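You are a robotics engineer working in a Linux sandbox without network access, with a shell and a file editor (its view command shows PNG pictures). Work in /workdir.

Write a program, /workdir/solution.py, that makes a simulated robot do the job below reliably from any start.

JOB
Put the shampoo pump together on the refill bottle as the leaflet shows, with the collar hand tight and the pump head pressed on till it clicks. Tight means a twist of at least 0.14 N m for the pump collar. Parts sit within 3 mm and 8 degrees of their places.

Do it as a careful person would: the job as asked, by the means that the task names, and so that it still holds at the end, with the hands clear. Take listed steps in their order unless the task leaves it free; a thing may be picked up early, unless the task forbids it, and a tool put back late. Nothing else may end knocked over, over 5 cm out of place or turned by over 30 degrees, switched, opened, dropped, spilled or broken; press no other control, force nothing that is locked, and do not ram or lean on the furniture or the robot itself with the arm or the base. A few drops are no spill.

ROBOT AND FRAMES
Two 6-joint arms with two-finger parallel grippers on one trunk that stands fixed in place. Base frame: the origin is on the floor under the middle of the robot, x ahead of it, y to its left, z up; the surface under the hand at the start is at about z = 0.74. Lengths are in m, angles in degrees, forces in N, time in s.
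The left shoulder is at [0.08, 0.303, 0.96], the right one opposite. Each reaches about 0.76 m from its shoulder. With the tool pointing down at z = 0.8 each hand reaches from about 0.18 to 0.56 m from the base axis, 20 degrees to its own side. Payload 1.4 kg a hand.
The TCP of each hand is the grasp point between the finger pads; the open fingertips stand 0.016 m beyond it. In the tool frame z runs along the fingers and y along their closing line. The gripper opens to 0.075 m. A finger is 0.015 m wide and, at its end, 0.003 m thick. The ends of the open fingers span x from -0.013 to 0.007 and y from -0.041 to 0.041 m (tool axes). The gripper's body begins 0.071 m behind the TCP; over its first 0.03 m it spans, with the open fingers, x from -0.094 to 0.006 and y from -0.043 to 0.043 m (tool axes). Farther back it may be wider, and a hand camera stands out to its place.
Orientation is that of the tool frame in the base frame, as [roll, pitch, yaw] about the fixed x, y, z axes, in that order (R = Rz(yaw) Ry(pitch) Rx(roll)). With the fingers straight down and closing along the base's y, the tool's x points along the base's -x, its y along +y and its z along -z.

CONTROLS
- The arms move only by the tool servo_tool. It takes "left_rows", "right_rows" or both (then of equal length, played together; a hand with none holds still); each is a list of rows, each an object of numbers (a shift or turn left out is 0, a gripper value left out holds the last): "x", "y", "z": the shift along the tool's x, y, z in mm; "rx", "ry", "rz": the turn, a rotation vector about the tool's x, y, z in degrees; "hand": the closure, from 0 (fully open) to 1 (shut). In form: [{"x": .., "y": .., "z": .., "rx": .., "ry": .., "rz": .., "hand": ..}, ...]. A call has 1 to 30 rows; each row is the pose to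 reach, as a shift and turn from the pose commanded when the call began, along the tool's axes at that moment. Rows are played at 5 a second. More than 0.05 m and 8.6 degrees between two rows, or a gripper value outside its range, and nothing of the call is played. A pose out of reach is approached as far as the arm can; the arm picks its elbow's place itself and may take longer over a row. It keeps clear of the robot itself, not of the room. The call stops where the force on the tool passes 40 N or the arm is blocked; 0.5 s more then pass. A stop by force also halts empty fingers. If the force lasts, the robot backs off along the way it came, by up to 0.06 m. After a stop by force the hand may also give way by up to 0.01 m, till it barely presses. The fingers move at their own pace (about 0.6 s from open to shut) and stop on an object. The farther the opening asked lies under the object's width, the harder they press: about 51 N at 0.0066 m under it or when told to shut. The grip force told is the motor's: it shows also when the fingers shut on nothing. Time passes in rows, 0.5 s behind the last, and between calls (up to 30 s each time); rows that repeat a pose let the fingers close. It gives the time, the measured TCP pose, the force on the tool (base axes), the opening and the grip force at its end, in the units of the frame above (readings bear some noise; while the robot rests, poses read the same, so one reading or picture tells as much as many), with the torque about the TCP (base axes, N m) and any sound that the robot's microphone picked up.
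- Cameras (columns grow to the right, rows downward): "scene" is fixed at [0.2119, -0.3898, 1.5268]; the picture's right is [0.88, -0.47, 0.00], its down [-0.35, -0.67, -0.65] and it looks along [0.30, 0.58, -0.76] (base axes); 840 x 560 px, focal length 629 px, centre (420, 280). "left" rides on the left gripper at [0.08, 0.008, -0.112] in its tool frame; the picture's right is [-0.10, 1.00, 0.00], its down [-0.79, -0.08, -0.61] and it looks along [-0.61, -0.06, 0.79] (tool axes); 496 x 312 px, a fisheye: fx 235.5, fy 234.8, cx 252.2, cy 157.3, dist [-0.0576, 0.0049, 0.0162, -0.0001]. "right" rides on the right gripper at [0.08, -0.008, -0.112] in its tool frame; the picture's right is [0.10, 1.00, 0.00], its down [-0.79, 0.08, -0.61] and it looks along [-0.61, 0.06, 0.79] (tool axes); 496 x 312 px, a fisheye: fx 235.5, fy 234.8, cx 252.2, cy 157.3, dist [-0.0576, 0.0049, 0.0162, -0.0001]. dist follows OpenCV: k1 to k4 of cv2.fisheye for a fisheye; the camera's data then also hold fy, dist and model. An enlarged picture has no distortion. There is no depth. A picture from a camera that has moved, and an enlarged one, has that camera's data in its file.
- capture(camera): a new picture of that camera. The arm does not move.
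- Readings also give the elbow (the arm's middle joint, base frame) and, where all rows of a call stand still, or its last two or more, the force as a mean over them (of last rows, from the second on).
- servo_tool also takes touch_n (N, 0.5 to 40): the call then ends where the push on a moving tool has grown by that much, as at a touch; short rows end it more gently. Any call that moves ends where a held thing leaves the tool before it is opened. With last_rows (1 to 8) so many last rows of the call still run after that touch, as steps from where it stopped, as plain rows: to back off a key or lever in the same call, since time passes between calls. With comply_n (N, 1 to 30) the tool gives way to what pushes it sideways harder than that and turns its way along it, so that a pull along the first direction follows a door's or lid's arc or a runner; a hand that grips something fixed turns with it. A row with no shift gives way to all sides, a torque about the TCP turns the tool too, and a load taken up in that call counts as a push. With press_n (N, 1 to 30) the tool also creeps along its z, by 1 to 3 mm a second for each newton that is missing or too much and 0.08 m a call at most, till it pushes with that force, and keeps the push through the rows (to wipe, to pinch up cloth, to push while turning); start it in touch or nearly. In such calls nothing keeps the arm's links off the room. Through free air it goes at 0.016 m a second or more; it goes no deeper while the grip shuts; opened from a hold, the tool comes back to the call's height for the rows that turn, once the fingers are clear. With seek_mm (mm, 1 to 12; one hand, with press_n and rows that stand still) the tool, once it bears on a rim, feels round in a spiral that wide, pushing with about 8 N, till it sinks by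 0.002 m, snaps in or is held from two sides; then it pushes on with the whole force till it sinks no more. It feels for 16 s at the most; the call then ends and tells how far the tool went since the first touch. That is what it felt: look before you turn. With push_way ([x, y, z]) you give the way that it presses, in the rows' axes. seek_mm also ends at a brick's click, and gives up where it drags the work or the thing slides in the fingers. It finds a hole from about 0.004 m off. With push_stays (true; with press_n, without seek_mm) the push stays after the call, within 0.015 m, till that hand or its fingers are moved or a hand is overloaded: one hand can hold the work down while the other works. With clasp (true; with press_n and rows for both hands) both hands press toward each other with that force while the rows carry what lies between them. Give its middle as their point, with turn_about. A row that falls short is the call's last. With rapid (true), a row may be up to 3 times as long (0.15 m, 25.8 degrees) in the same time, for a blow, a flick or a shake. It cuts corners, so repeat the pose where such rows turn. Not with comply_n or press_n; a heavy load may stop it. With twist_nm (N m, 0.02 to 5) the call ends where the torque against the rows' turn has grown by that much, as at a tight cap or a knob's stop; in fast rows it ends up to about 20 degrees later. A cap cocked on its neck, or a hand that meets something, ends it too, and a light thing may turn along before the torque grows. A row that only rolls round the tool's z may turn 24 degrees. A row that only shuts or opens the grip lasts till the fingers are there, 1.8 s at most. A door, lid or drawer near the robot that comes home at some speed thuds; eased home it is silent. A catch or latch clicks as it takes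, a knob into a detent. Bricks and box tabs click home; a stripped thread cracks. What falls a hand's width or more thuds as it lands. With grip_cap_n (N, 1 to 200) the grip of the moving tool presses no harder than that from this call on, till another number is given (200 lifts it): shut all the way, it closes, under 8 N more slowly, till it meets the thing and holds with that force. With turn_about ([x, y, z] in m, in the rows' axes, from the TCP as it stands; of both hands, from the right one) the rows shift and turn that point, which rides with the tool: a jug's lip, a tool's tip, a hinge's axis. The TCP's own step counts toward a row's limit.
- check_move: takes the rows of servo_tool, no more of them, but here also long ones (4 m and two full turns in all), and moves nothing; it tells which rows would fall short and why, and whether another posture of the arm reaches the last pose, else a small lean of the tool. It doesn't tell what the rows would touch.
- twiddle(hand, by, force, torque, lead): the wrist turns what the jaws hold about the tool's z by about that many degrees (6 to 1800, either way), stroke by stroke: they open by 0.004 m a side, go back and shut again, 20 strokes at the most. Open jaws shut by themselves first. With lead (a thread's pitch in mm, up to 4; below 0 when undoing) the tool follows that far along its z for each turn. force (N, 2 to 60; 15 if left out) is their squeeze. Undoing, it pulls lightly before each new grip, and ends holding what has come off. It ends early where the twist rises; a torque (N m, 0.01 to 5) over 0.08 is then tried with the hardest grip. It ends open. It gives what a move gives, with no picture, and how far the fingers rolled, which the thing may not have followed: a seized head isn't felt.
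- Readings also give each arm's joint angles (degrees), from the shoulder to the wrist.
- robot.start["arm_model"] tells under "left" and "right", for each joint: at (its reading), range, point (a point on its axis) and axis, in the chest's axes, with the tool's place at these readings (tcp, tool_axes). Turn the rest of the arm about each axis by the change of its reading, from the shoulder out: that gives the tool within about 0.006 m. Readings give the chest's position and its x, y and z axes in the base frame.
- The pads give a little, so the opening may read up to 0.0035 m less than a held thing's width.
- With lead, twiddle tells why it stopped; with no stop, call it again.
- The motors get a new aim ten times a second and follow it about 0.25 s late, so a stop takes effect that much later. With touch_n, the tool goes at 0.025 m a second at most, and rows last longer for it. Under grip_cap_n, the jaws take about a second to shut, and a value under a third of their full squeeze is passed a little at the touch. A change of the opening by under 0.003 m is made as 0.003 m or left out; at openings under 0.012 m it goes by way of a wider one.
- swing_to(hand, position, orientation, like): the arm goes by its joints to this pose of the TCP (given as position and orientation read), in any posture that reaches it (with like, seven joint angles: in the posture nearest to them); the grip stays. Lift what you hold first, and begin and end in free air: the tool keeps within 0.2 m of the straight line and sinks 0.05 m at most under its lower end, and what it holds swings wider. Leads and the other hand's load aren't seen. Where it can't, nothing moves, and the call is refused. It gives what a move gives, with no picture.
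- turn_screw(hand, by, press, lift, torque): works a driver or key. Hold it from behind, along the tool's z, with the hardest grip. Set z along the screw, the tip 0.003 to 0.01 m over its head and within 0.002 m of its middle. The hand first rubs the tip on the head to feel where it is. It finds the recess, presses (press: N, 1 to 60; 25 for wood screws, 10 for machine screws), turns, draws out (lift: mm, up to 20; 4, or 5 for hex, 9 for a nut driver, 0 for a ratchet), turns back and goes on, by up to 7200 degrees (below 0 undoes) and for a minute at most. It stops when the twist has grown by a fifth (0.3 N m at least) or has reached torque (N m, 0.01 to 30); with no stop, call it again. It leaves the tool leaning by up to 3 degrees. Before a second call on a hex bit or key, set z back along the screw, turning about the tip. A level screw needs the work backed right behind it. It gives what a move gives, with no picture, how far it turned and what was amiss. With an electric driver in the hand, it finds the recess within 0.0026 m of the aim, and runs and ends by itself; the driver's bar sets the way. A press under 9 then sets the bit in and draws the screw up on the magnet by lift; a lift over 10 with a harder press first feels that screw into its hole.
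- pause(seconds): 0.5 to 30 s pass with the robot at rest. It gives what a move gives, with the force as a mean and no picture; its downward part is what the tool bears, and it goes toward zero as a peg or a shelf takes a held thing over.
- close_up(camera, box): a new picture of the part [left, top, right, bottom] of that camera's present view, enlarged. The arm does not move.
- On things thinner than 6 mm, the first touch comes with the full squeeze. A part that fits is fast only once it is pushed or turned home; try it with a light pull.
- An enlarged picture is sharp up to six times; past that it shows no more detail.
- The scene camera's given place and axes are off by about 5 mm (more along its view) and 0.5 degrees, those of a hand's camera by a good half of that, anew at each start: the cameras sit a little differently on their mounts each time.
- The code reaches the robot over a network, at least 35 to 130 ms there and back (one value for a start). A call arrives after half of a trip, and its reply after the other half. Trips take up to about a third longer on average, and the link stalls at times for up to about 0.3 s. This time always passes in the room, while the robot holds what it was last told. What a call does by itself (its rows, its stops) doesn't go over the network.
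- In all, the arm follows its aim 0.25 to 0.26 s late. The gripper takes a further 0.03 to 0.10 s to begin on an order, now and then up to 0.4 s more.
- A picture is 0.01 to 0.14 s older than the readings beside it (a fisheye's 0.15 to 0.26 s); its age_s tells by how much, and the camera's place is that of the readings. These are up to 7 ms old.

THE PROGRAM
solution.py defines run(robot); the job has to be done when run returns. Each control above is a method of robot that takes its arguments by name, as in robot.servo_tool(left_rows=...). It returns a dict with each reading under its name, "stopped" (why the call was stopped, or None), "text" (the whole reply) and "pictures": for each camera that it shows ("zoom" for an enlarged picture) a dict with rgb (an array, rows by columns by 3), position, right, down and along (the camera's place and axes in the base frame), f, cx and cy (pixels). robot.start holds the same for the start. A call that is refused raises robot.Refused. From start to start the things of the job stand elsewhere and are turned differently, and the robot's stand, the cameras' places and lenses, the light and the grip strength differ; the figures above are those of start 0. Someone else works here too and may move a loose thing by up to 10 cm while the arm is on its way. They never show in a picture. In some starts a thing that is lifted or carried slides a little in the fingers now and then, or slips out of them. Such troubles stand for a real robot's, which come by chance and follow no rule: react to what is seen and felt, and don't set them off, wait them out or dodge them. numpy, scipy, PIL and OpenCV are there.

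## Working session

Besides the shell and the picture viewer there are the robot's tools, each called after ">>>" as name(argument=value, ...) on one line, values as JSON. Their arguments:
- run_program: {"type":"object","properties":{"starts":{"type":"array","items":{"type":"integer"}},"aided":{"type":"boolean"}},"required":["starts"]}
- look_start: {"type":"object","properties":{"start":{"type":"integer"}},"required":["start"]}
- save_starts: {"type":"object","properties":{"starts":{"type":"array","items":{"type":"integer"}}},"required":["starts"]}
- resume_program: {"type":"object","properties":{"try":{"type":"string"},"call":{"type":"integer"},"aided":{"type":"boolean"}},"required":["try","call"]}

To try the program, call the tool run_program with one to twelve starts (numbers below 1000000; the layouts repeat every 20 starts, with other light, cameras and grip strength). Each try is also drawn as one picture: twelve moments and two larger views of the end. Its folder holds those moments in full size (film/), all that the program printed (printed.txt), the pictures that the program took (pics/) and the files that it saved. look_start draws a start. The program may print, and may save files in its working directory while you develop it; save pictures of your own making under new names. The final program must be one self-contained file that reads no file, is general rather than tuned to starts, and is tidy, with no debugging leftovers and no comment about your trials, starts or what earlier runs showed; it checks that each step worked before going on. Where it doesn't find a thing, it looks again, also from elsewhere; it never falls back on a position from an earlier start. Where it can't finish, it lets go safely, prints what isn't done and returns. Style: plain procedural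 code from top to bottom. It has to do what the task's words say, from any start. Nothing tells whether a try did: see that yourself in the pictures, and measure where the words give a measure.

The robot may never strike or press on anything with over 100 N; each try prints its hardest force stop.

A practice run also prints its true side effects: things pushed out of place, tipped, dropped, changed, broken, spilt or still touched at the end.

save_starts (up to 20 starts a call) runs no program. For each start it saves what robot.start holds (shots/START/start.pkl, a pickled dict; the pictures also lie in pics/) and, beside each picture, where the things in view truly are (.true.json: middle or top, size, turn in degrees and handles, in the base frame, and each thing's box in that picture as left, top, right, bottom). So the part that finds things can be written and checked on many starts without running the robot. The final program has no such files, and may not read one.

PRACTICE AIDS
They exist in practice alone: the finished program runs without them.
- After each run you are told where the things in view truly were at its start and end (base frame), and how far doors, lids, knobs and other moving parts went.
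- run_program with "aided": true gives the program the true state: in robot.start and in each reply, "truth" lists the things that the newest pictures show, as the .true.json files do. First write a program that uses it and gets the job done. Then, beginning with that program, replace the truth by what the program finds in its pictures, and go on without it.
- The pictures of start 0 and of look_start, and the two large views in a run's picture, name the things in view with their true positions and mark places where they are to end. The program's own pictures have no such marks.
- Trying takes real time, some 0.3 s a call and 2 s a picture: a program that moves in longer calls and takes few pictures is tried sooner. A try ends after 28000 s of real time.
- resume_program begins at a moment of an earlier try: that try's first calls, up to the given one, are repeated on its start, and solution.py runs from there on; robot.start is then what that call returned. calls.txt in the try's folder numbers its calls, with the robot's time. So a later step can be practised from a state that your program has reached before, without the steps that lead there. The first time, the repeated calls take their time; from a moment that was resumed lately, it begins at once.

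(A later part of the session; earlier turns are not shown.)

```bash
cd /workdir/runs; for k in 1 10; do echo "== $k"; sed -n '/placed/,$p' 012_start$k/log.txt | grep -v "File \|^    " | sed 's/ z\[[^]]*\]//; s/  */ /g'| cut -c1-250; done
```

```text
== 1
40 77s placed F [0.40, 0.70, 6.40] M [-0.16, 0.26, -0.01] lag [ 0.13 1.46 0.96 -1.61 -0.3 0.28] tcp <[363.9 -0.7 885.6] y-26> w 45.20 collar [0.36, 0.01] 120.00 0 117.00 bottle [0.36, 0.01] -68.00 0
42 80s stroke right 24 520
47 87s gripped F [-0.60, 0.10, 2.60] M [0.07, 0.04, -0.01] lag [-0.31 0.79 0.18 -0.23 0.3 -0.52] tcp <[366.3 -0.9 882. ] y-20> w 44.20 collar [0.36, 0.01] 120.00 0 117.00 bottle [0.36, 0.01] -68.00 0
49 90s turned 0 F [-1.20, -0.10, 17.20] M [-0.11, 0.46, 0.05] lag [-0.87 2.62 -4.48 4.86 -1.52 0.19] tcp <[366.3 1.6 878.9] y-80> w 44.50 collar [0.36, 0.01] 59.00 1 117.00 bottle [0.37, 0.01] -78.00 1
52 95s turned 60 F [3.00, 2.40, 16.80] M [-0.14, 0.01, 0.09] lag [-0.26 2.71 -4.48 5.55 -0.93 0.78] tcp <[369.4 0.9 877.5] y-140> w 43.90 collar [0.37, 0.00] -2.00 0 116.00 bottle [0.37, 0.00] -86.00 0
55 99s turned 120 F [1.10, -1.40, 14.40] M [-0.63, -0.02, 0.06] lag [-0.43 1.36 -3.39 4.31 -0.88 0.73] tcp <[367.5 2. 876.9] y160> w 44.20 collar [0.36, 0.01] -63.00 1 116.00 bottle [0.36, 0.01] -97.00 1
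58 101s opened F [0.20, 0.90, 0.20] M [-0.06, 0.02, 0.01] lag [ 0.06 0.31 -0.02 -0.09 -0.12 -0.03] tcp <[368.1 1.4 878.9] y160> w 58.00 collar [0.36, 0.01] -63.00 0 116.00 bottle [0.36, 0.01] -97.00 0
61 109s gripped F [2.30, 3.70, 0.00] M [-0.07, 0.02, -0.01] lag [-0.33 -0.66 0.24 -0.35 -0.02 -0.43] tcp <[365.4 -0.6 880.1] y-20> w 43.90 collar [0.36, 0.01] -63.00 1 116.00 bottle [0.36, 0.01] -97.00 1
63 112s turned 0 F [-3.20, -1.90, 15.30] M [-0.21, 0.44, 0.07] lag [-0.89 2.26 -4.42 4.33 -1.45 0.41] tcp <[366.3 -1.6 876.2] y-79> w 43.90 collar [0.36, 0.00] -122.00 2 115.00 bottle [0.37, 0.00] -111.00 2
66 116s turned 60 F [2.00, 0.80, 16.20] M [-0.12, -0.01, 0.12] lag [-0.24 2.21 -3.69 4.95 -1.3 1. ] tcp <[370.5 0.1 874.9] y-139> w 43.90 collar [0.37, 0.00] 176.00 0 115.00 bottle [0.37, 0.00] -116.00 0
69 120s turned 120 F [2.90, 0.80, 16.00] M [-0.73, 0.03, 0.07] lag [-0.29 1.43 -3.44 4.59 -1.19 0.39] tcp <[369.7 1.5 874.3] y160> w 44.20 collar [0.37, 0.01] 116.00 1 115.00 bottle [0.37, 0.01] -126.00 1
72 122s opened F [0.20, 1.00, 1.10] M [-0.04, 0.00, -0.04] lag [ 0.02 0.17 0.19 -0.26 -0.17 0.03] tcp <[370.2 1.1 876.2] y160> w 58.00 collar [0.37, 0.01] 116.00 0 115.00 bottle [0.37, 0.01] -126.00 0
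75 130s gripped F [0.80, 0.80, -0.60] M [-0.02, 0.03, -0.03] lag [-0.22 -0.81 0.4 -0.29 0.02 -0.12] tcp <[366.6 -0.2 878.8] y-20> w 43.70 collar [0.37, 0.01] 116.00 0 115.00 bottle [0.37, 0.01] -126.00 0
77 133s turned 0 F [-3.90, -2.40, 16.30] M [-0.23, 0.41, 0.08] lag [-0.75 2.42 -4.62 4.69 -1.82 0.75] tcp <[368.6 -2.4 875.8] y-79> w 43.90 collar [0.37, 0.00] 57.00 2 114.00 bottle [0.37, 0.00] -143.00 2
80 137s turned 60 F [4.20, 1.10, 17.00] M [-0.07, 0.20, 0.09] lag [ 0.04 2.27 -3.68 5.87 -1.45 0.89] tcp <[375.2 1.1 874.5] y-140> w 43.90 collar [0.37, 0.00] -5.00 0 114.00 bottle [0.37, 0.00] -145.00 0
83 141s turned 120 F [2.20, 1.50, 15.30] M [-0.71, 0.06, 0.13] lag [-0.07 1.37 -3.33 4.5 -1.3 0.82] tcp <[371. -0.2 873.9] y160> w 43.90 collar [0.36, 0.01] -64.00 1 113.00 bottle [0.37, 0.01] -157.00 1
86 143s opened F [1.60, 0.50, 0.30] M [-0.03, 0.02, 0.05] lag [ 0.06 0.19 0.14 -0.22 -0.16 0.17] tcp <[371.6 -1. 875.7] y160> w 58.00 collar [0.37, 0.01] -64.00 0 114.00 bottle [0.37, 0.01] -157.00 0
89 152s gripped F [0.60, 0.40, 0.20] M [0.01, -0.02, -0.01] lag [-0.32 -0.61 0.16 -0.2 -0.08 -0.43] tcp <[365.8 -0.5 878.2] y-20> w 43.70 collar [0.37, 0.01] -64.00 0 114.00 bottle [0.37, 0.01] -157.00 0
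91 155s turned 0 F [-1.00, 0.00, 17.00] M [-0.28, 0.45, 0.05] lag [-1. 2.38 -4.37 4.1 -1.66 0.5 ] tcp <[365.9 -1.8 875.6] y-79> w 43.90 collar [0.36, 0.00] -123.00 2 113.00 bottle [0.37, 0.00] -169.00 2
94 158s turned 60 F [2.00, 1.10, 16.00] M [-0.10, 0.21, 0.07] lag [-0.07 2.37 -3.83 5.52 -1.32 1.07] tcp <[372.9 0.5 874.2] y-140> w 43.90 collar [0.37, 0.00] 175.00 0 113.00 bottle [0.37, 0.00] -174.00 0
97 162s turned 120 F [0.00, -0.70, 15.60] M [-0.72, -0.02, 0.06] lag [-0.19 1.14 -2.99 4.05 -1.52 0.71] tcp <[370.4 -0.3 873.4] y160> w 43.90 collar [0.36, 0.01] 116.00 1 112.00 bottle [0.36, 0.01] 174.00 1
100 165s opened F [0.40, 0.40, 0.00] M [-0.03, 0.04, 0.04] lag [ 0.05 0.29 0.02 -0.12 -0.11 0.15] tcp <[370.8 -0.9 875.5] y160> w 58.00 collar [0.36, 0.01] 116.00 0 112.00 bottle [0.36, 0.01] 174.00 0
103 173s gripped F [1.00, 0.40, -1.40] M [-0.01, 0.01, -0.01] lag [-0.27 -0.58 -0.01 -0.08 -0.08 -0.18] tcp <[365.9 -0.8 875.7] y-20> w 43.70 collar [0.36, 0.01] 116.00 0 112.00 bottle [0.36, 0.01] 174.00 0
105 176s turned 0 F [-3.40, -1.50, 15.70] M [-0.17, 0.46, 0.06] lag [-0.82 2.39 -4.6 4.55 -1.71 0.48] tcp <[367.4 -2.3 872.6] y-79> w 43.90 collar [0.37, 0.00] 57.00 2 112.00 bottle [0.37, 0.00] 156.00 2
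108 180s turned 60 F [2.90, 1.60, 16.90] M [-0.01, 0.23, 0.09] lag [ 0.03 2.4 -3.95 5.84 -1.26 0.68] tcp <[373.7 0.8 871.1] y-140> w 43.90 collar [0.37, 0.00] -5.00 0 111.00 bottle [0.37, 0.00] 153.00 0
111 184s turned 120 F [2.20, 1.00, 15.50] M [-0.69, 0.03, 0.07] lag [-0.22 1.03 -2.72 4.07 -1.41 0.68] tcp <[371. 0.9 870.7] y160> w 43.90 collar [0.37, 0.01] -64.00 1 111.00 bottle [0.37, 0.01] 141.00 1
114 186s opened F [0.50, 0.70, 0.20] M [-0.04, -0.03, 0.00] lag [ 0.13 0.28 -0.09 -0.06 -0.02 0.13] tcp <[371.5 -0.1 872.3] y160> w 58.00 collar [0.37, 0.01] -64.00 0 111.00 bottle [0.37, 0.01] 141.00 0
117 194s gripped F [1.50, 2.40, -0.40] M [-0.02, 0.03, -0.03] lag [-0.29 -0.71 0.21 -0.06 -0.04 -0.2 ] tcp <[366.3 0.1 874.7] y-20> w 43.70 collar [0.37, 0.01] -64.00 0 111.00 bottle [0.37, 0.01] 141.00 0
119 197s turned 0 F [-3.10, -2.90, 14.50] M [-0.20, 0.38, 0.04] lag [-0.83 2.25 -4.4 4.57 -1.91 0.48] tcp <[368.4 -2. 871.6] y-79> w 43.90 collar [0.37, 0.00] -124.00 3 110.00 bottle [0.37, 0.00] 123.00 3
122 201s turned 60 F [2.50, 0.70, 15.60] M [-0.11, 0.22, 0.06] lag [-0.02 2.34 -3.75 5.88 -1.56 0.82] tcp <[374.8 1.1 870.2] y-140> w 43.90 collar [0.37, 0.00] 175.00 0 110.00 bottle [0.37, 0.00] 121.00 0
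125 205s turned 120 F [2.00, 1.10, 16.20] M [-0.66, 0.07, 0.09] lag [-0.22 0.88 -2.54 3.73 -1.48 0.78] tcp <[370.5 0.2 869.5] y160> w 43.90 collar [0.36, 0.01] 116.00 1 110.00 bottle [0.36, 0.01] 108.00 1
128 208s opened F [1.60, 0.70, 0.40] M [-0.04, 0.03, 0.02] lag [ 0.08 0.22 0.05 -0.17 -0.17 0.09] tcp <[371.1 -0.7 871.2] y160> w 58.00 collar [0.36, 0.01] 116.00 0 110.00 bottle [0.36, 0.01] 108.00 0
131 216s gripped F [-0.50, -0.50, -0.20] M [0.02, -0.06, -0.05] lag [-0.2 -0.81 0.24 -0.22 -0.02 -0.2 ] tcp <[366.3 -0.9 873.1] y-20> w 43.70 collar [0.36, 0.01] 116.00 0 110.00 bottle [0.36, 0.01] 108.00 0
133 219s turned 0 F [-2.30, -0.50, 15.90] M [-0.26, 0.53, 0.02] lag [-0.93 2.17 -4.29 4.27 -1.3 0.47] tcp <[365.9 -1. 870.1] y-79> w 43.90 collar [0.36, 0.00] 56.00 2 109.00 bottle [0.37, 0.00] 97.00 2
136 223s turned 60 F [1.40, 0.00, 17.50] M [-0.07, 0.05, 0.06] lag [-0.08 2.08 -3.45 4.87 -1.11 0.76] tcp <[371.2 0.1 868.6] y-140> w 43.90 collar [0.37, 0.00] -5.00 0 109.00 bottle [0.37, 0.00] 91.00 0
139 227s turned 120 F [2.00, 0.60, 16.10] M [-0.71, -0.01, 0.06] lag [-0.13 0.82 -2.4 3.6 -1.02 1.04] tcp <[370.1 0.6 868.4] y160> w 43.90 collar [0.36, 0.01] -64.00 1 108.00 bottle [0.36, 0.01] 80.00 1
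142 229s opened F [0.80, 0.10, 1.10] M [-0.03, -0.02, 0.00] lag [ 0.05 0.15 0.12 -0.17 -0.17 -0.04] tcp <[370.8 0.1 869.9] y160> w 58.00 collar [0.36, 0.01] -65.00 0 109.00 bottle [0.36, 0.01] 80.00 0
143 235s real 1164.79 cpu 8.04
== 10
61 114s placed F [1.60, 0.60, 5.10] M [0.09, 0.14, 0.02] lag [-0.11 0.59 1.44 -1.53 0.19 -0.24] tcp <[365.7 9.3 890.3] y-99> w 44.00 collar [0.37, 0.01] -172.00 1 117.00 bottle [0.37, 0.01] -58.00 1
64 124s stroke right 24 520
69 133s gripped F [1.00, 0.70, 3.00] M [0.00, 0.09, 0.01] lag [-0.03 0.76 0.39 -0.41 0.21 0.12] tcp <[366.6 7.6 885. ] y-20> w 45.10 collar [0.38, 0.02] -172.00 1 117.00 bottle [0.38, 0.01] -58.00 1
71 136s turned 0 F [-3.80, -2.90, 18.60] M [-0.24, 0.64, 0.08] lag [-0.73 1.94 -3.93 4.74 -1.69 0.34] tcp <[367.5 11.2 878.7] y-80> w 45.90 collar [0.38, 0.02] 129.00 0 117.00 bottle [0.38, 0.02] -70.00 0
74 140s turned 60 F [2.20, 0.50, 20.80] M [-0.15, 0.28, 0.09] lag [-0.2 2.28 -4.5 5.65 -0.86 0.93] tcp <[369.5 11. 877.5] y-140> w 45.10 collar [0.38, 0.01] 67.00 0 116.00 bottle [0.38, 0.01] -77.00 0
77 144s turned 120 F [-1.30, -2.90, 18.00] M [-0.68, 0.29, 0.10] lag [-0.05 0.42 -3.58 5.08 0.33 0.69] tcp <[367.2 12.9 871.5] y160> w 45.10 collar [0.37, 0.02] 2.00 0 116.00 bottle [0.37, 0.02] -89.00 0
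80 146s opened F [0.60, -0.40, 1.00] M [-0.06, 0.05, 0.02] lag [ 0.16 0.35 0.24 -0.6 0.24 0.13] tcp <[367. 12. 875.3] y160> w 57.80 collar [0.37, 0.02] 1.00 0 116.00 bottle [0.37, 0.02] -89.00 0
83 154s gripped F [-0.20, 0.10, 0.30] M [-0.01, -0.04, -0.03] lag [-0.13 -0.79 0.2 -0.23 0.14 -0.2 ] tcp <[366.2 7.8 881.5] y-20> w 44.60 collar [0.37, 0.02] 1.00 0 116.00 bottle [0.37, 0.02] -89.00 0
85 157s turned 0 F [-4.60, -3.40, 18.30] M [-0.20, 0.69, 0.06] lag [-0.6 1.86 -4.5 5.11 -1.72 0.28] tcp <[367.3 9.5 874.7] y-80> w 44.60 collar [0.38, 0.02] -61.00 1 116.00 bottle [0.38, 0.02] -98.00 0
88 160s turned 60 F [-0.20, 0.10, 20.80] M [-0.25, 0.13, 0.13] lag [-0.42 1.62 -3.47 4.6 -1. 0.7 ] tcp <[367.8 11.3 873.2] y-140> w 44.00 collar [0.38, 0.02] -122.00 0 115.00 bottle [0.38, 0.02] -105.00 0
91 164s turned 120 F [0.00, -0.10, 20.50] M [-1.01, 0.15, 0.04] lag [-0.25 0.31 -2.4 4.45 -0.08 0.96] tcp <[369.1 14.8 871.6] y161> w 44.60 collar [0.38, 0.02] 177.00 0 115.00 bottle [0.38, 0.02] -114.00 0
94 166s opened F [0.10, -0.70, 0.60] M [-0.05, 0.04, 0.02] lag [-0.05 0.5 0.11 -0.25 -0.03 0.07] tcp <[369. 15.2 875.7] y161> w 58.60 collar [0.38, 0.02] 177.00 0 115.00 bottle [0.38, 0.02] -114.00 0
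97 174s gripped F [1.70, 2.70, 0.10] M [-0.06, 0.01, -0.08] lag [-0.17 -0.76 0.28 0. 0.05 -0.03] tcp <[367.2 9. 881.2] y-20> w 44.00 collar [0.38, 0.02] 177.00 1 115.00 bottle [0.38, 0.02] -114.00 1
99 177s turned 0 F [-3.20, -1.40, 19.20] M [-0.24, 0.64, 0.10] lag [-0.71 1.79 -4.18 5.09 -2.05 0.38] tcp <[368.4 10.5 874.7] y-80> w 44.00 collar [0.38, 0.02] 117.00 2 114.00 bottle [0.38, 0.02] -129.00 2
102 181s turned 60 F [1.90, 0.60, 20.90] M [-0.24, 0.09, 0.09] lag [-0.11 1.68 -3.34 5.3 -1.1 0.82] tcp <[372.3 12. 873.6] y-140> w 44.00 collar [0.38, 0.01] 56.00 0 114.00 bottle [0.38, 0.01] -136.00 0
105 185s turned 120 F [1.00, -0.80, 22.50] M [-1.04, 0.11, 0.06] lag [-0.18 0.21 -2.08 4.46 -0.71 1.21] tcp <[371.7 13.9 871.7] y161> w 44.30 collar [0.38, 0.02] -3.00 0 113.00 bottle [0.38, 0.02] -146.00 0
108 187s opened F [1.00, 0.30, 0.30] M [0.00, 0.02, -0.02] lag [ 0.02 0.55 0.06 -0.3 -0.17 0.05] tcp <[372. 13.3 876. ] y161> w 58.30 collar [0.38, 0.02] -3.00 0 114.00 bottle [0.38, 0.02] -146.00 0
111 195s gripped F [0.60, 2.60, 0.50] M [0.01, -0.01, -0.05] lag [-0.18 -0.83 0.31 -0.13 -0.08 -0.19] tcp <[365.5 9.6 879.5] y-20> w 43.70 collar [0.38, 0.02] -3.00 1 114.00 bottle [0.38, 0.02] -146.00 1
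113 197s turned 0 F [-4.80, -3.50, 18.60] M [-0.34, 0.68, 0.02] lag [-0.75 1.45 -3.67 4.66 -1.63 0.68] tcp <[369.4 10.1 873.7] y-79> w 44.00 collar [0.38, 0.01] -62.00 2 113.00 bottle [0.38, 0.01] -163.00 2
116 201s turned 60 F [2.50, 1.00, 19.30] M [-0.14, 0.39, 0.07] lag [ 0.05 1.86 -3.57 6.3 -1.57 1.1 ] tcp <[376.7 12.3 872.5] y-140> w 44.00 collar [0.38, 0.01] -124.00 0 113.00 bottle [0.38, 0.01] -169.00 0
118 202s REFUSED servo_tool row 1 steps farther than a row can; nothing moved
118 202s Traceback (most recent call last):
Refused: row 1 steps farther than a row can; nothing moved

118 202s real 927.72 cpu 13.14
```

```bash
cd /workdir/runs; for k in 9 0 16; do echo "== $k"; grep -v "File \|^    \|^left\|^right\|^chest" 012_start$k/log.txt | sed 's/  */ /g'| cut -c1-200 | tail -32; done; ls 012_start16/ov 012_start9/ov 012_start0/ov
```

```text
== 9
9 14s grasp bottle right 14.86 [7.04, 8.00] lean 20.00 h 120.86 [37, 53.00]
12 23s refit bottle 0.47 [-1.06 -0.76 -0.23 -0. 0. 0. ]
14 25s refit bottle 0.48 [-0.07 0.3 -0.18 -0. 0. 0. ]
15 27s at grasp [-0.16 -0.96 -2.2 -0.12 0.28 -0.21]
16 29s gripped 37.50 30.20
16 29s carry 10 0
17 30s lifted [ 4.83 2.99 5.11 0.67 -1.44 0.03] [-3.00, -2.90, -3.60]
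27 51s candidate collar <[ 551.9 -268.3 746.3] z[ 0.03 -0.41 0.91] y-179> 0.30 <[ 551.6 -272. 748.3] z[ 0.15 -0.25 0.96] y-177> 0.33
27 51s candidate collar <[ 554.7 -290. 745.2] z[-0.13 0.34 0.93] y-172> 0.28 <[ 552.3 -287.3 743.2] z[0.08 0.29 0.96] y-175> 0.13
27 51s candidate collar <[ 565.7 -261.4 759.6] z[-0.57 -0.81 0.11] y153> 0.33 <[ 566.4 -263.9 763.5] z[-0.65 -0.76 0.01] y140> 0.22
27 51s candidate collar <[ 544.9 -260.5 762.3] z[ 0.4 -0.91 -0.05] y-162> 0.32 <[ 545.1 -260.5 765.9] z[ 0.34 -0.92 -0.17] y-178> 0.16
27 51s candidate collar <[ 549. -268.4 777.8] z[ 0.29 -0.29 -0.91] y76> 0.28 <[ 549.2 -274.5 780.3] z[ 0.19 0.03 -0.98] y80> 0.14
27 51s candidate collar <[ 561.4 -284.5 786.4] z[-0.4 0.05 -0.91] y-92> 0.26 <[ 561.6 -286.8 786.4] z[-0.42 0.1 -0.9 ] y-93> 0.13
34 67s candidate collar <[ 552.9 -270.5 744.5] z[ 0.18 -0.28 0.94] y-115> 0.33 <[ 553.4 -271.6 748. ] z[ 0.14 -0.25 0.96] y-115> 0.61
34 67s candidate collar <[ 574.5 -277.9 759.6] z[-0.99 0.04 0.11] y-83> 0.37 <[ 573.2 -275.9 758.2] z[-0.98 0.03 0.18] y-77> 0.35
34 67s candidate collar <[ 538.1 -275.6 759.7] z[ 0.99 -0.04 0.13] y-93> 0.35 <[ 539.1 -274.7 756.9] z[ 0.98 -0.1 0.18] y-96> 0.30
34 67s candidate collar <[ 558.4 -278.8 778.9] z[-0.17 0.22 -0.96] y134> 0.34 <[ 558.1 -280.4 781.1] z[-0.15 0.24 -0.96] y134> 0.61
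40 79s candidate collar <[ 556.9 -272.4 746.2] z[ 0.1 -0.39 0.91] y-39> 0.31 <[ 553.8 -272.5 747.5] z[ 0.15 -0.25 0.96] y-40> 0.42
40 79s candidate collar <[ 574.4 -278.3 759.7] z[-0.99 0.04 0.11] y-85> 0.33 <[ 572.7 -276.7 758.7] z[-0.99 -0.01 0.15] y-79> 0.26
40 79s candidate collar <[ 563. -261.2 760.7] z[-0.33 -0.94 -0.03] y157> 0.32 <[ 562.5 -261.7 764.2] z[-0.35 -0.93 -0.09] y151> 0.22
40 79s candidate collar <[ 560.1 -284.3 777.6] z[-0.11 0.36 -0.93] y-37> 0.31 <[ 558. -282.5 778. ] z[-0.06 0.33 -0.94] y-38> 0.36
40 79s TRUTH collar [ 571. -272. 764.] tilt 17 yaw 81.00 z [-3. 50.] age 0 err [ 1.85 -1.01 0.45] tilt 16.77 
40 79s grasp collar right 15.50 [7.69, 8.00] lean -20.00 h 28.24 [45.80, 61.80]
43 84s refit collar 0.46 [-0.24 0.93 -0.07 0.61 0.12 -0.06]
45 86s refit collar 0.36 [-0.22 3.33 -0.1 0.29 0.07 -0.03]
46 88s at grasp [-1.7 -0.02 -1.76 0.01 0.12 0.23]
47 90s gripped 44.30 18.60
50 96s measure collar {collar: 0.65, bottle: 0.19} held [ 0.46 -1.15 -0.06 0.38 1.65 0.78] base [ 1.26 1.5 1.66 -0.04 0.03 -0. ]
50 96s Traceback (most recent call last):
RuntimeError: the bottle is not where it was

50 96s real 390.49 cpu 10.64
== 0
9 15s candidate bottle <[516.7 160.4 737. ] z[0. 0. 1.] y76> 0.14 <[516.6 160.5 740.2] z[0. 0. 1.] y76> 0.42
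9 15s candidate bottle <[559.3 97. 737. ] z[0. 0. 1.] y116> 0.12 <[558.9 94.2 737.8] z[-0. -0. 1.] y116> 0.05
9 15s TRUTH bottle [518. 146. 801.] tilt 0 yaw -103.00 z [ 0. 122.] age 0 err [-0.2 -1.39 0.21] tilt 0.32 
9 15s grasp bottle left 15.43 [7.43, 8.00] lean -0.00 h 121.00 [37, 53.00]
12 22s refit bottle 0.29 [ 0.59 -1.97 0.24 0. -0. 0. ]
12 22s Traceback (most recent call last):
RuntimeError: the bottle is not where it was

12 22s real 77.60 cpu 2.73
== 16
95 205s candidate collar <[ 437. -124. 772.5] z[ 0. 0. -1.] y-51> 0.08 <[ 437. -125. 772.1] z[ 0.04 0.09 -1. ] y-51> 0.11
101 219s candidate collar <[465.7 -99. 746.3] z[0.16 0.37 0.91] y-3> 0.07 <[ 464. -100.3 745.6] z[0.21 0.35 0.91] y-5> 0.10
101 219s candidate collar <[ 469.8 -111.9 737.2] z[-0.01 0. 1. ] y-16> 0.07 <[ 474.1 -112.6 735.6] z[-0.04 0.02 1. ] y-16> 0.03
101 219s candidate collar <[467. -58.9 766.9] z[ 0.17 -0.98 0.02] y11> 0.08 <[470.2 -57.5 768.5] z[ 0.14 -0.98 -0.11] y2> 0.03
101 219s candidate collar <[489.2 -91. 761.6] z[-0.99 -0.13 -0.06] y-79> 0.07 <[488. -90.5 760.3] z[-0.97 -0.25 0.05] y-79> 0.11
101 219s candidate collar <[469.1 -91. 788.4] z[ 0.18 -0.15 -0.97] y-44> 0.07 <[474.2 -87.8 788.8] z[ 0.01 -0.35 -0.94] y-44> 0.11
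101 219s candidate collar <[472.9 -85.5 784.3] z[-0.23 0.29 -0.93] y39> 0.07 <[475.3 -85.3 786.6] z[-0.32 0.36 -0.88] y40> 0.04
108 236s candidate collar <[421.4 206.8 737.3] z[-0. 0.01 1. ] y-19> 0.10 <[421.8 207.6 737.2] z[ 0.01 -0.02 1. ] y-19> 0.00
108 236s candidate collar <[559.5 207.4 739.6] z[-0.06 0.04 1. ] y86> 0.08 <[559.4 206.5 739.8] z[-0.1 0.06 0.99] y86> 0.03
108 236s candidate collar <[423.3 230.6 770.4] z[-0.13 -0.99 0. ] y173> 0.10 <[423.9 230.4 770.4] z[-0.12 -0.99 -0. ] y173> 0.00
108 236s candidate collar <[434.4 206.2 759.3] z[-0.99 0.01 0.13] y100> 0.10 <[433.4 207.4 758.4] z[-0.98 -0.01 0.2 ] y106> 0.03
108 236s candidate collar <[420.3 208.3 772.5] z[ 0. 0. -1.] y-65> 0.11 <[418.1 207.7 772.6] z[ 0.05 0.02 -1. ] y-65> 0.00
108 236s candidate collar <[558.5 207. 772.5] z[ 0. -0. -1.] y-103> 0.09 <[556.8 207.8 772.5] z[ 0.05 -0.04 -1. ] y-103> 0.04
114 251s candidate collar <[211.2 136.5 757.9] z[ 0. -0.41 0.91] y11> 0.10 <[211.1 136.6 757.9] z[-0.02 -0.4 0.92] y11> 0.00
114 251s candidate collar <[211. 110.8 754.9] z[0.02 0.27 0.96] y13> 0.10 <[211.6 110.1 755. ] z[0.01 0.28 0.96] y13> 0.00
114 251s candidate collar <[224.5 111.1 772.2] z[-1. -0.01 -0.04] y88> 0.11 <[224.7 110.1 771.9] z[-1. -0.01 -0.02] y89> 0.00
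114 251s candidate collar <[212.5 89.6 774.3] z[-0.09 0.99 -0.08] y5> 0.10 <[212.4 89.2 774.3] z[-0.07 0.99 -0.08] y4> 0.00
114 251s candidate collar <[418.3 208.2 773.1] z[ 0.02 0.02 -1. ] y56> 0.09 <[421. 204.7 774.3] z[ 0.01 0.04 -1. ] y56> 0.02
114 251s candidate collar <[212.1 105.2 789.9] z[-0.08 0.4 -0.91] y3> 0.09 <[212.3 104.6 789.9] z[-0.08 0.4 -0.91] y3> 0.00
120 266s candidate collar <[513.9 243.1 737.1] z[0. 0. 1.] y-170> 0.09 <[512. 242.7 736.2] z[ 0.09 -0.15 0.98] y-170> 0.05
120 266s candidate collar <[555.8 208.9 737. ] z[0. 0. 1.] y134> 0.08 <[555.3 208.8 736.8] z[ 0.01 -0.04 1. ] y134> 0.00
120 266s candidate collar <[503.2 250.9 762.1] z[ 0.95 -0.3 -0.08] y91> 0.08 <[504.3 249.1 760.7] z[ 0.97 -0.24 -0.05] y87> 0.02
120 266s candidate collar <[545.1 244.3 759.8] z[-1. 0.02 0.04] y93> 0.08 <[547.3 244.1 756. ] z[-0.99 -0. 0.12] y102> 0.04
120 266s candidate collar <[557.1 209.9 772.5] z[ 0. -0. -1.] y-139> 0.08 <[558. 208.9 772.5] z[-0.01 0.02 -1. ] y-139> 0.00
120 266s candidate collar <[519.5 255.7 773. ] z[ 0. 0. -1.] y161> 0.08 <[518.1 254.3 770.2] z[-0.06 0.12 -0.99] y161> 0.02
125 281s SAID servo_tool the left forearm leant on something, up to 10 N | stops so far: 1 | stopped in row 19 (left hand): the arm was blocked; the commanded pose is now the measured one
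126 282s off left [ 38.52 48.39 88.88 78.53 125.14 40.16] [ 41.48 49.91 88.6 79.31 128.42 44.78] time: 282.2
stops so far: 1
126 282s Traceback (most recent call last):
RuntimeError: the left arm did not get through

126 282s real 1014.12 cpu 49.10
012_start0/ov:
0009_find_bottle.jpg
0009_find_bottle.pkl
0012_fit_bottle.jpg
0012_fit_bottle.pkl

012_start16/ov:
0009_find_bottle.jpg
0009_find_bottle.pkl
0016_find_bottle.jpg
0016_find_bottle.pkl
0022_find_bottle.jpg
0022_find_bottle.pkl
0025_fit_bottle.jpg
0025_fit_bottle.pkl
0027_fit_bottle.jpg
0027_fit_bottle.pkl
0041_find_collar.jpg
0041_find_collar.pkl
0047_find_collar.jpg
0047_find_collar.pkl
0053_find_collar.jpg
0053_find_collar.pkl
0059_find_collar.jpg
0059_find_collar.pkl
0065_find_collar.jpg
0065_find_collar.pkl
0071_find_collar.jpg
0071_find_collar.pkl
0077_find_collar.jpg
0077_find_collar.pkl
0083_find_collar.jpg
0083_find_collar.pkl
0089_find_collar.jpg
0089_find_collar.pkl
0095_find_collar.jpg
0095_find_collar.pkl
0101_find_collar.jpg
0101_find_collar.pkl
0108_find_collar.jpg
0108_find_collar.pkl
0114_find_collar.jpg
0114_find_collar.pkl
0120_find_collar.jpg
0120_find_collar.pkl

012_start9/ov:
0009_find_bottle.jpg
0009_find_bottle.pkl
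0012_fit_bottle.jpg
0012_fit_bottle.pkl
0014_fit_bottle.jpg
0014_fit_bottle.pkl
0027_find_collar.jpg
0027_find_collar.pkl
0034_find_collar.jpg
0034_find_collar.pkl
0040_find_collar.jpg
0040_find_collar.pkl
0043_fit_collar.jpg
0043_fit_collar.pkl
0045_fit_collar.jpg
0045_fit_collar.pkl
0050_fit_collar_bottle.jpg
0050_fit_collar_bottle.pkl
```

```bash
cd /workdir && ls -la . src dev data runs | head -150 && wc -l src/*.py dev/*.py
```

```text
.:
total 136
drwxr-xr-x  9 agent agent  4096 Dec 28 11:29 .
drwxr-xr-x 22 root  root   4096 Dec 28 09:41 ..
-rw-r--r--  1 agent agent   540 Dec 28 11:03 build.py
drwxr-xr-x  2 agent agent  4096 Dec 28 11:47 data
drwxr-xr-x  2 agent agent  4096 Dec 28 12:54 dev
drwxr-xr-x  2 agent agent  4096 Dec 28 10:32 pics
drwxr-xr-x 59 agent agent  4096 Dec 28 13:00 runs
drwxr-xr-x 22 agent agent  4096 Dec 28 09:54 shots
-rw-r--r--  1 agent agent 86821 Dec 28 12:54 solution.py
drwxr-xr-x  2 agent agent  4096 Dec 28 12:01 src
drwxr-xr-x  3 agent agent  4096 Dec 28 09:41 start0
-rw-r--r--  1 agent agent  1081 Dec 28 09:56 survey.py

data:
total 297784
drwxr-xr-x 2 agent agent     4096 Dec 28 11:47 .
drwxr-xr-x 9 agent agent     4096 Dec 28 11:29 ..
-rw-r--r-- 1 agent agent    10734 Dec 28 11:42 found0.pkl
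-rw-r--r-- 1 agent agent    10734 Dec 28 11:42 found1.pkl
-rw-r--r-- 1 agent agent    10734 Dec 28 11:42 found10.pkl
-rw-r--r-- 1 agent agent    10567 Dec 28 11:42 found11.pkl
-rw-r--r-- 1 agent agent    10734 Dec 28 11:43 found12.pkl
-rw-r--r-- 1 agent agent    10567 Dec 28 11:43 found13.pkl
-rw-r--r-- 1 agent agent    10567 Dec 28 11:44 found14.pkl
-rw-r--r-- 1 agent agent    10734 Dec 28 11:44 found15.pkl
-rw-r--r-- 1 agent agent    10734 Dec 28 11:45 found16.pkl
-rw-r--r-- 1 agent agent    10734 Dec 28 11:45 found17.pkl
-rw-r--r-- 1 agent agent    10734 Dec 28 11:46 found18.pkl
-rw-r--r-- 1 agent agent    10734 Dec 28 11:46 found19.pkl
-rw-r--r-- 1 agent agent    10734 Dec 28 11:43 found2.pkl
-rw-r--r-- 1 agent agent    10734 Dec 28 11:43 found3.pkl
-rw-r--r-- 1 agent agent    10734 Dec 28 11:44 found4.pkl
-rw-r--r-- 1 agent agent    10734 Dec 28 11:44 found5.pkl
-rw-r--r-- 1 agent agent    10734 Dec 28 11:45 found6.pkl
-rw-r--r-- 1 agent agent    10734 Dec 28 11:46 found7.pkl
-rw-r--r-- 1 agent agent    10734 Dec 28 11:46 found8.pkl
-rw-r--r-- 1 agent agent    10734 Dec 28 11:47 found9.pkl
-rw-r--r-- 1 agent agent  1477721 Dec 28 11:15 left_tips0.pkl
-rw-r--r-- 1 agent agent  1477721 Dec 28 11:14 left_tips1.pkl
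-rw-r--r-- 1 agent agent  1477721 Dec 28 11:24 left_tips10.pkl
-rw-r--r-- 1 agent agent  1477721 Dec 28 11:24 left_tips11.pkl
-rw-r--r-- 1 agent agent  1477721 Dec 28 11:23 left_tips12.pkl
-rw-r--r-- 1 agent agent  1477721 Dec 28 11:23 left_tips13.pkl
-rw-r--r-- 1 agent agent  1477721 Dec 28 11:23 left_tips14.pkl
-rw-r--r-- 1 agent agent  1477721 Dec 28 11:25 left_tips15.pkl
-rw-r--r-- 1 agent agent  1477721 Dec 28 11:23 left_tips16.pkl
-rw-r--r-- 1 agent agent  1477721 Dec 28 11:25 left_tips17.pkl
-rw-r--r-- 1 agent agent  1477721 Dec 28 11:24 left_tips18.pkl
-rw-r--r-- 1 agent agent  1477721 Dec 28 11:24 left_tips19.pkl
-rw-r--r-- 1 agent agent  1477721 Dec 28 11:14 left_tips2.pkl
-rw-r--r-- 1 agent agent  1477721 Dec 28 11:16 left_tips3.pkl
-rw-r--r-- 1 agent agent  1477721 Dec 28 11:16 left_tips4.pkl
-rw-r--r-- 1 agent agent  1477721 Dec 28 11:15 left_tips5.pkl
-rw-r--r-- 1 agent agent  1477721 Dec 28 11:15 left_tips6.pkl
-rw-r--r-- 1 agent agent  1477721 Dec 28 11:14 left_tips7.pkl
-rw-r--r-- 1 agent agent  1477721 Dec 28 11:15 left_tips8.pkl
-rw-r--r-- 1 agent agent  1477721 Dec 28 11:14 left_tips9.pkl
-rw-r--r-- 1 agent agent     1463 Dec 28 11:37 raw0.pkl
-rw-r--r-- 1 agent agent     1463 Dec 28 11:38 raw1.pkl
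-rw-r--r-- 1 agent agent     1463 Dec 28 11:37 raw10.pkl
-rw-r--r-- 1 agent agent     1463 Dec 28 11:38 raw11.pkl
-rw-r--r-- 1 agent agent     1463 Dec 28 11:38 raw12.pkl
-rw-r--r-- 1 agent agent     1463 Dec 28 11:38 raw13.pkl
-rw-r--r-- 1 agent agent     1463 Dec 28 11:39 raw14.pkl
-rw-r--r-- 1 agent agent     1463 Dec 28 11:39 raw15.pkl
-rw-r--r-- 1 agent agent     1463 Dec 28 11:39 raw16.pkl
-rw-r--r-- 1 agent agent     1463 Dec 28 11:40 raw17.pkl
-rw-r--r-- 1 agent agent     1463 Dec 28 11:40 raw18.pkl
-rw-r--r-- 1 agent agent     1463 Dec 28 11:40 raw19.pkl
-rw-r--r-- 1 agent agent     1463 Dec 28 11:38 raw2.pkl
-rw-r--r-- 1 agent agent     1463 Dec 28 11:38 raw3.pkl
-rw-r--r-- 1 agent agent     1463 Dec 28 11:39 raw4.pkl
-rw-r--r-- 1 agent agent     1463 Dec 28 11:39 raw5.pkl
-rw-r--r-- 1 agent agent     1463 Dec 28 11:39 raw6.pkl
-rw-r--r-- 1 agent agent     1463 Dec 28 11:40 raw7.pkl
-rw-r--r-- 1 agent agent     1463 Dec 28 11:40 raw8.pkl
-rw-r--r-- 1 agent agent     1463 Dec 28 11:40 raw9.pkl
-rw-r--r-- 1 agent agent  1477721 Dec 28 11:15 right_tips0.pkl
-rw-r--r-- 1 agent agent  1477721 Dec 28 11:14 right_tips1.pkl
-rw-r--r-- 1 agent agent  1477721 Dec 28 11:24 right_tips10.pkl
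-rw-r--r-- 1 agent agent  1477721 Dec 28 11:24 right_tips11.pkl
-rw-r--r-- 1 agent agent  1477721 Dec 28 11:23 right_tips12.pkl
-rw-r--r-- 1 agent agent  1477721 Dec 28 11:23 right_tips13.pkl
-rw-r--r-- 1 agent agent  1477721 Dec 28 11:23 right_tips14.pkl
-rw-r--r-- 1 agent agent  1477721 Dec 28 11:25 right_tips15.pkl
-rw-r--r-- 1 agent agent  1477721 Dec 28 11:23 right_tips16.pkl
-rw-r--r-- 1 agent agent  1477721 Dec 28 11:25 right_tips17.pkl
-rw-r--r-- 1 agent agent  1477721 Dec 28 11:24 right_tips18.pkl
-rw-r--r-- 1 agent agent  1477721 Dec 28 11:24 right_tips19.pkl
-rw-r--r-- 1 agent agent  1477721 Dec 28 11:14 right_tips2.pkl
-rw-r--r-- 1 agent agent  1477721 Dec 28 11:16 right_tips3.pkl
-rw-r--r-- 1 agent agent  1477721 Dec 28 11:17 right_tips4.pkl
-rw-r--r-- 1 agent agent  1477721 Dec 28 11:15 right_tips5.pkl
-rw-r--r-- 1 agent agent  1477721 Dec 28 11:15 right_tips6.pkl
-rw-r--r-- 1 agent agent  1477721 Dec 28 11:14 right_tips7.pkl
-rw-r--r-- 1 agent agent  1477721 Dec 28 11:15 right_tips8.pkl
-rw-r--r-- 1 agent agent  1477721 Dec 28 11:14 right_tips9.pkl
-rw-r--r-- 1 agent agent 12280601 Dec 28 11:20 survey0.pkl
-rw-r--r-- 1 agent agent 12341576 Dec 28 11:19 survey1.pkl
-rw-r--r-- 1 agent agent 12005569 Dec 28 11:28 survey10.pkl
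-rw-r--r-- 1 agent agent 12074633 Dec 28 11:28 survey11.pkl
-rw-r--r-- 1 agent agent 12080202 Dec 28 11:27 survey12.pkl
-rw-r--r-- 1 agent agent 12670582 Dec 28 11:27 survey13.pkl
-rw-r--r-- 1 agent agent 12280173 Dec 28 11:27 survey14.pkl
-rw-r--r-- 1 agent agent 12504229 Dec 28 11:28 survey15.pkl
-rw-r--r-- 1 agent agent 11995126 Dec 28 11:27 survey16.pkl
-rw-r--r-- 1 agent agent 12143415 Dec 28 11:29 survey17.pkl
-rw-r--r-- 1 agent agent 11732427 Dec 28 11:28 survey18.pkl
-rw-r--r-- 1 agent agent 12192936 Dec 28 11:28 survey19.pkl
-rw-r--r-- 1 agent agent 12955709 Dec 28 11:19 survey2.pkl
-rw-r--r-- 1 agent agent 12237699 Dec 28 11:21 survey3.pkl
-rw-r--r-- 1 agent agent 12948312 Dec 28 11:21 survey4.pkl
-rw-r--r-- 1 agent agent 12099919 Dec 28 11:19 survey5.pkl
-rw-r--r-- 1 agent agent 12599223 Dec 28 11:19 survey6.pkl
-rw-r--r-- 1 agent agent 12291514 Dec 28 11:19 survey7.pkl
-rw-r--r-- 1 agent agent 12260318 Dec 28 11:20 survey8.pkl
-rw-r--r-- 1 agent agent 11710119 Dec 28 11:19 survey9.pkl

dev:
total 4360
drwxr-xr-x 2 agent agent    4096 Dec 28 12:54 .
drwxr-xr-x 9 agent agent    4096 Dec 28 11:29 ..
-rw-r--r-- 1 agent agent     164 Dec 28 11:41 all.sh
-rw-r--r-- 1 agent agent    4877 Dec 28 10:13 ba.py
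-rw-r--r-- 1 agent agent    1357 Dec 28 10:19 ba2.py
-rw-r--r-- 1 agent agent    4051 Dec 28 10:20 ba3.py
-rw-r--r-- 1 agent agent    3256 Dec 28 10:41 ba4.py
-rw-r--r-- 1 agent agent    1010 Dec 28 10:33 cal005.pkl
-rw-r--r-- 1 agent agent    1670 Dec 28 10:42 cal005b.pkl
-rw-r--r-- 1 agent agent    1206 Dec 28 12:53 dyn.py
-rw-r--r-- 1 agent agent    1691 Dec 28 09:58 e1.py
-rw-r--r-- 1 agent agent    1539 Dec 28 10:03 e2.py
-rw-r--r-- 1 agent agent    4624 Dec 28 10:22 e3.py
-rw-r--r-- 1 agent agent     967 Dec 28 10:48 e4.py
-rw-r--r-- 1 agent agent     582 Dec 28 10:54 f4.py
-rw-r--r-- 1 agent agent    2404 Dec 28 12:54 fake.py
-rw-r--r-- 1 agent agent    1617 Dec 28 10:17 fit1.py
-rw-r--r-- 1 agent agent    1690 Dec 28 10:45 geo.py
-rw-r--r-- 1 agent agent    1706 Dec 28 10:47 geo2.py
-rw-r--r-- 1 agent agent    5442 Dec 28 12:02 hook.py
-rw-r--r-- 1 agent agent    1954 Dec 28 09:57 kin.py
-rw-r--r-- 1 agent agent     997 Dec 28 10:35 leaf.py
-rw-r--r-- 1 agent agent    1828 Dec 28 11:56 lib.py
-rw-r--r-- 1 agent agent     644 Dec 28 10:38 m1.py
-rw-r--r-- 1 agent agent     992 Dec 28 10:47 m10.py
-rw-r--r-- 1 agent agent    4016 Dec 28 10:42 m2.py
-rw-r--r-- 1 agent agent     862 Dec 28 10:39 m3.py
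   173 src/a_base.py
   131 src/c_shape.py
    62 src/d_models.py
   143 src/e_fit.py
   183 src/f_robot.py
   121 src/h_calib.py
   213 src/i_find.py
   233 src/j_plan.py
    37 src/k_survey.py
   150 src/l_look.py
   144 src/m_hands.py
    77 dev/ba.py
    24 dev/ba2.py
    63 dev/ba3.py
    47 dev/ba4.py
    22 dev/dyn.py
    24 dev/e1.py
    31 dev/e2.py
    67 dev/e3.py
    15 dev/e4.py
     9 dev/f4.py
    35 dev/fake.py
    30 dev/fit1.py
    32 dev/geo.py
    28 dev/geo2.py
    85 dev/hook.py
    34 dev/kin.py
    15 dev/leaf.py
    28 dev/lib.py
    12 dev/m1.py
    12 dev/m10.py
    55 dev/m2.py
    17 dev/m3.py
    20 dev/m4.py
     8 dev/m5.py
    24 dev/m6.py
    37 dev/m7.py
    35 dev/m8.py
    32 dev/m9.py
     5 dev/mkcal.py
    23 dev/mv.py
    24 dev/p1.py
    22 dev/p2.py
    31 dev/p3.py
     7 dev/p4.py
     4 dev/s0.py
    10 dev/s1.py
     8 dev/s2.py
    15 dev/s3.py
     9 dev/s4.py
    20 dev/s5.py
    13 dev/s6.py
    10 dev/s7.py
    15 dev/s8.py
    10 dev/sheet.py
     8 dev/t1.py
    14 dev/t2.py
    16 dev/t3.py
    12 dev/t4.py
    10 dev/t5.py
    12 dev/t6.py
    21 dev/x_a.py
    59 dev/x_b.py
    10 dev/x_survey.py
     8 dev/x_tips.py
  2904 total
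```

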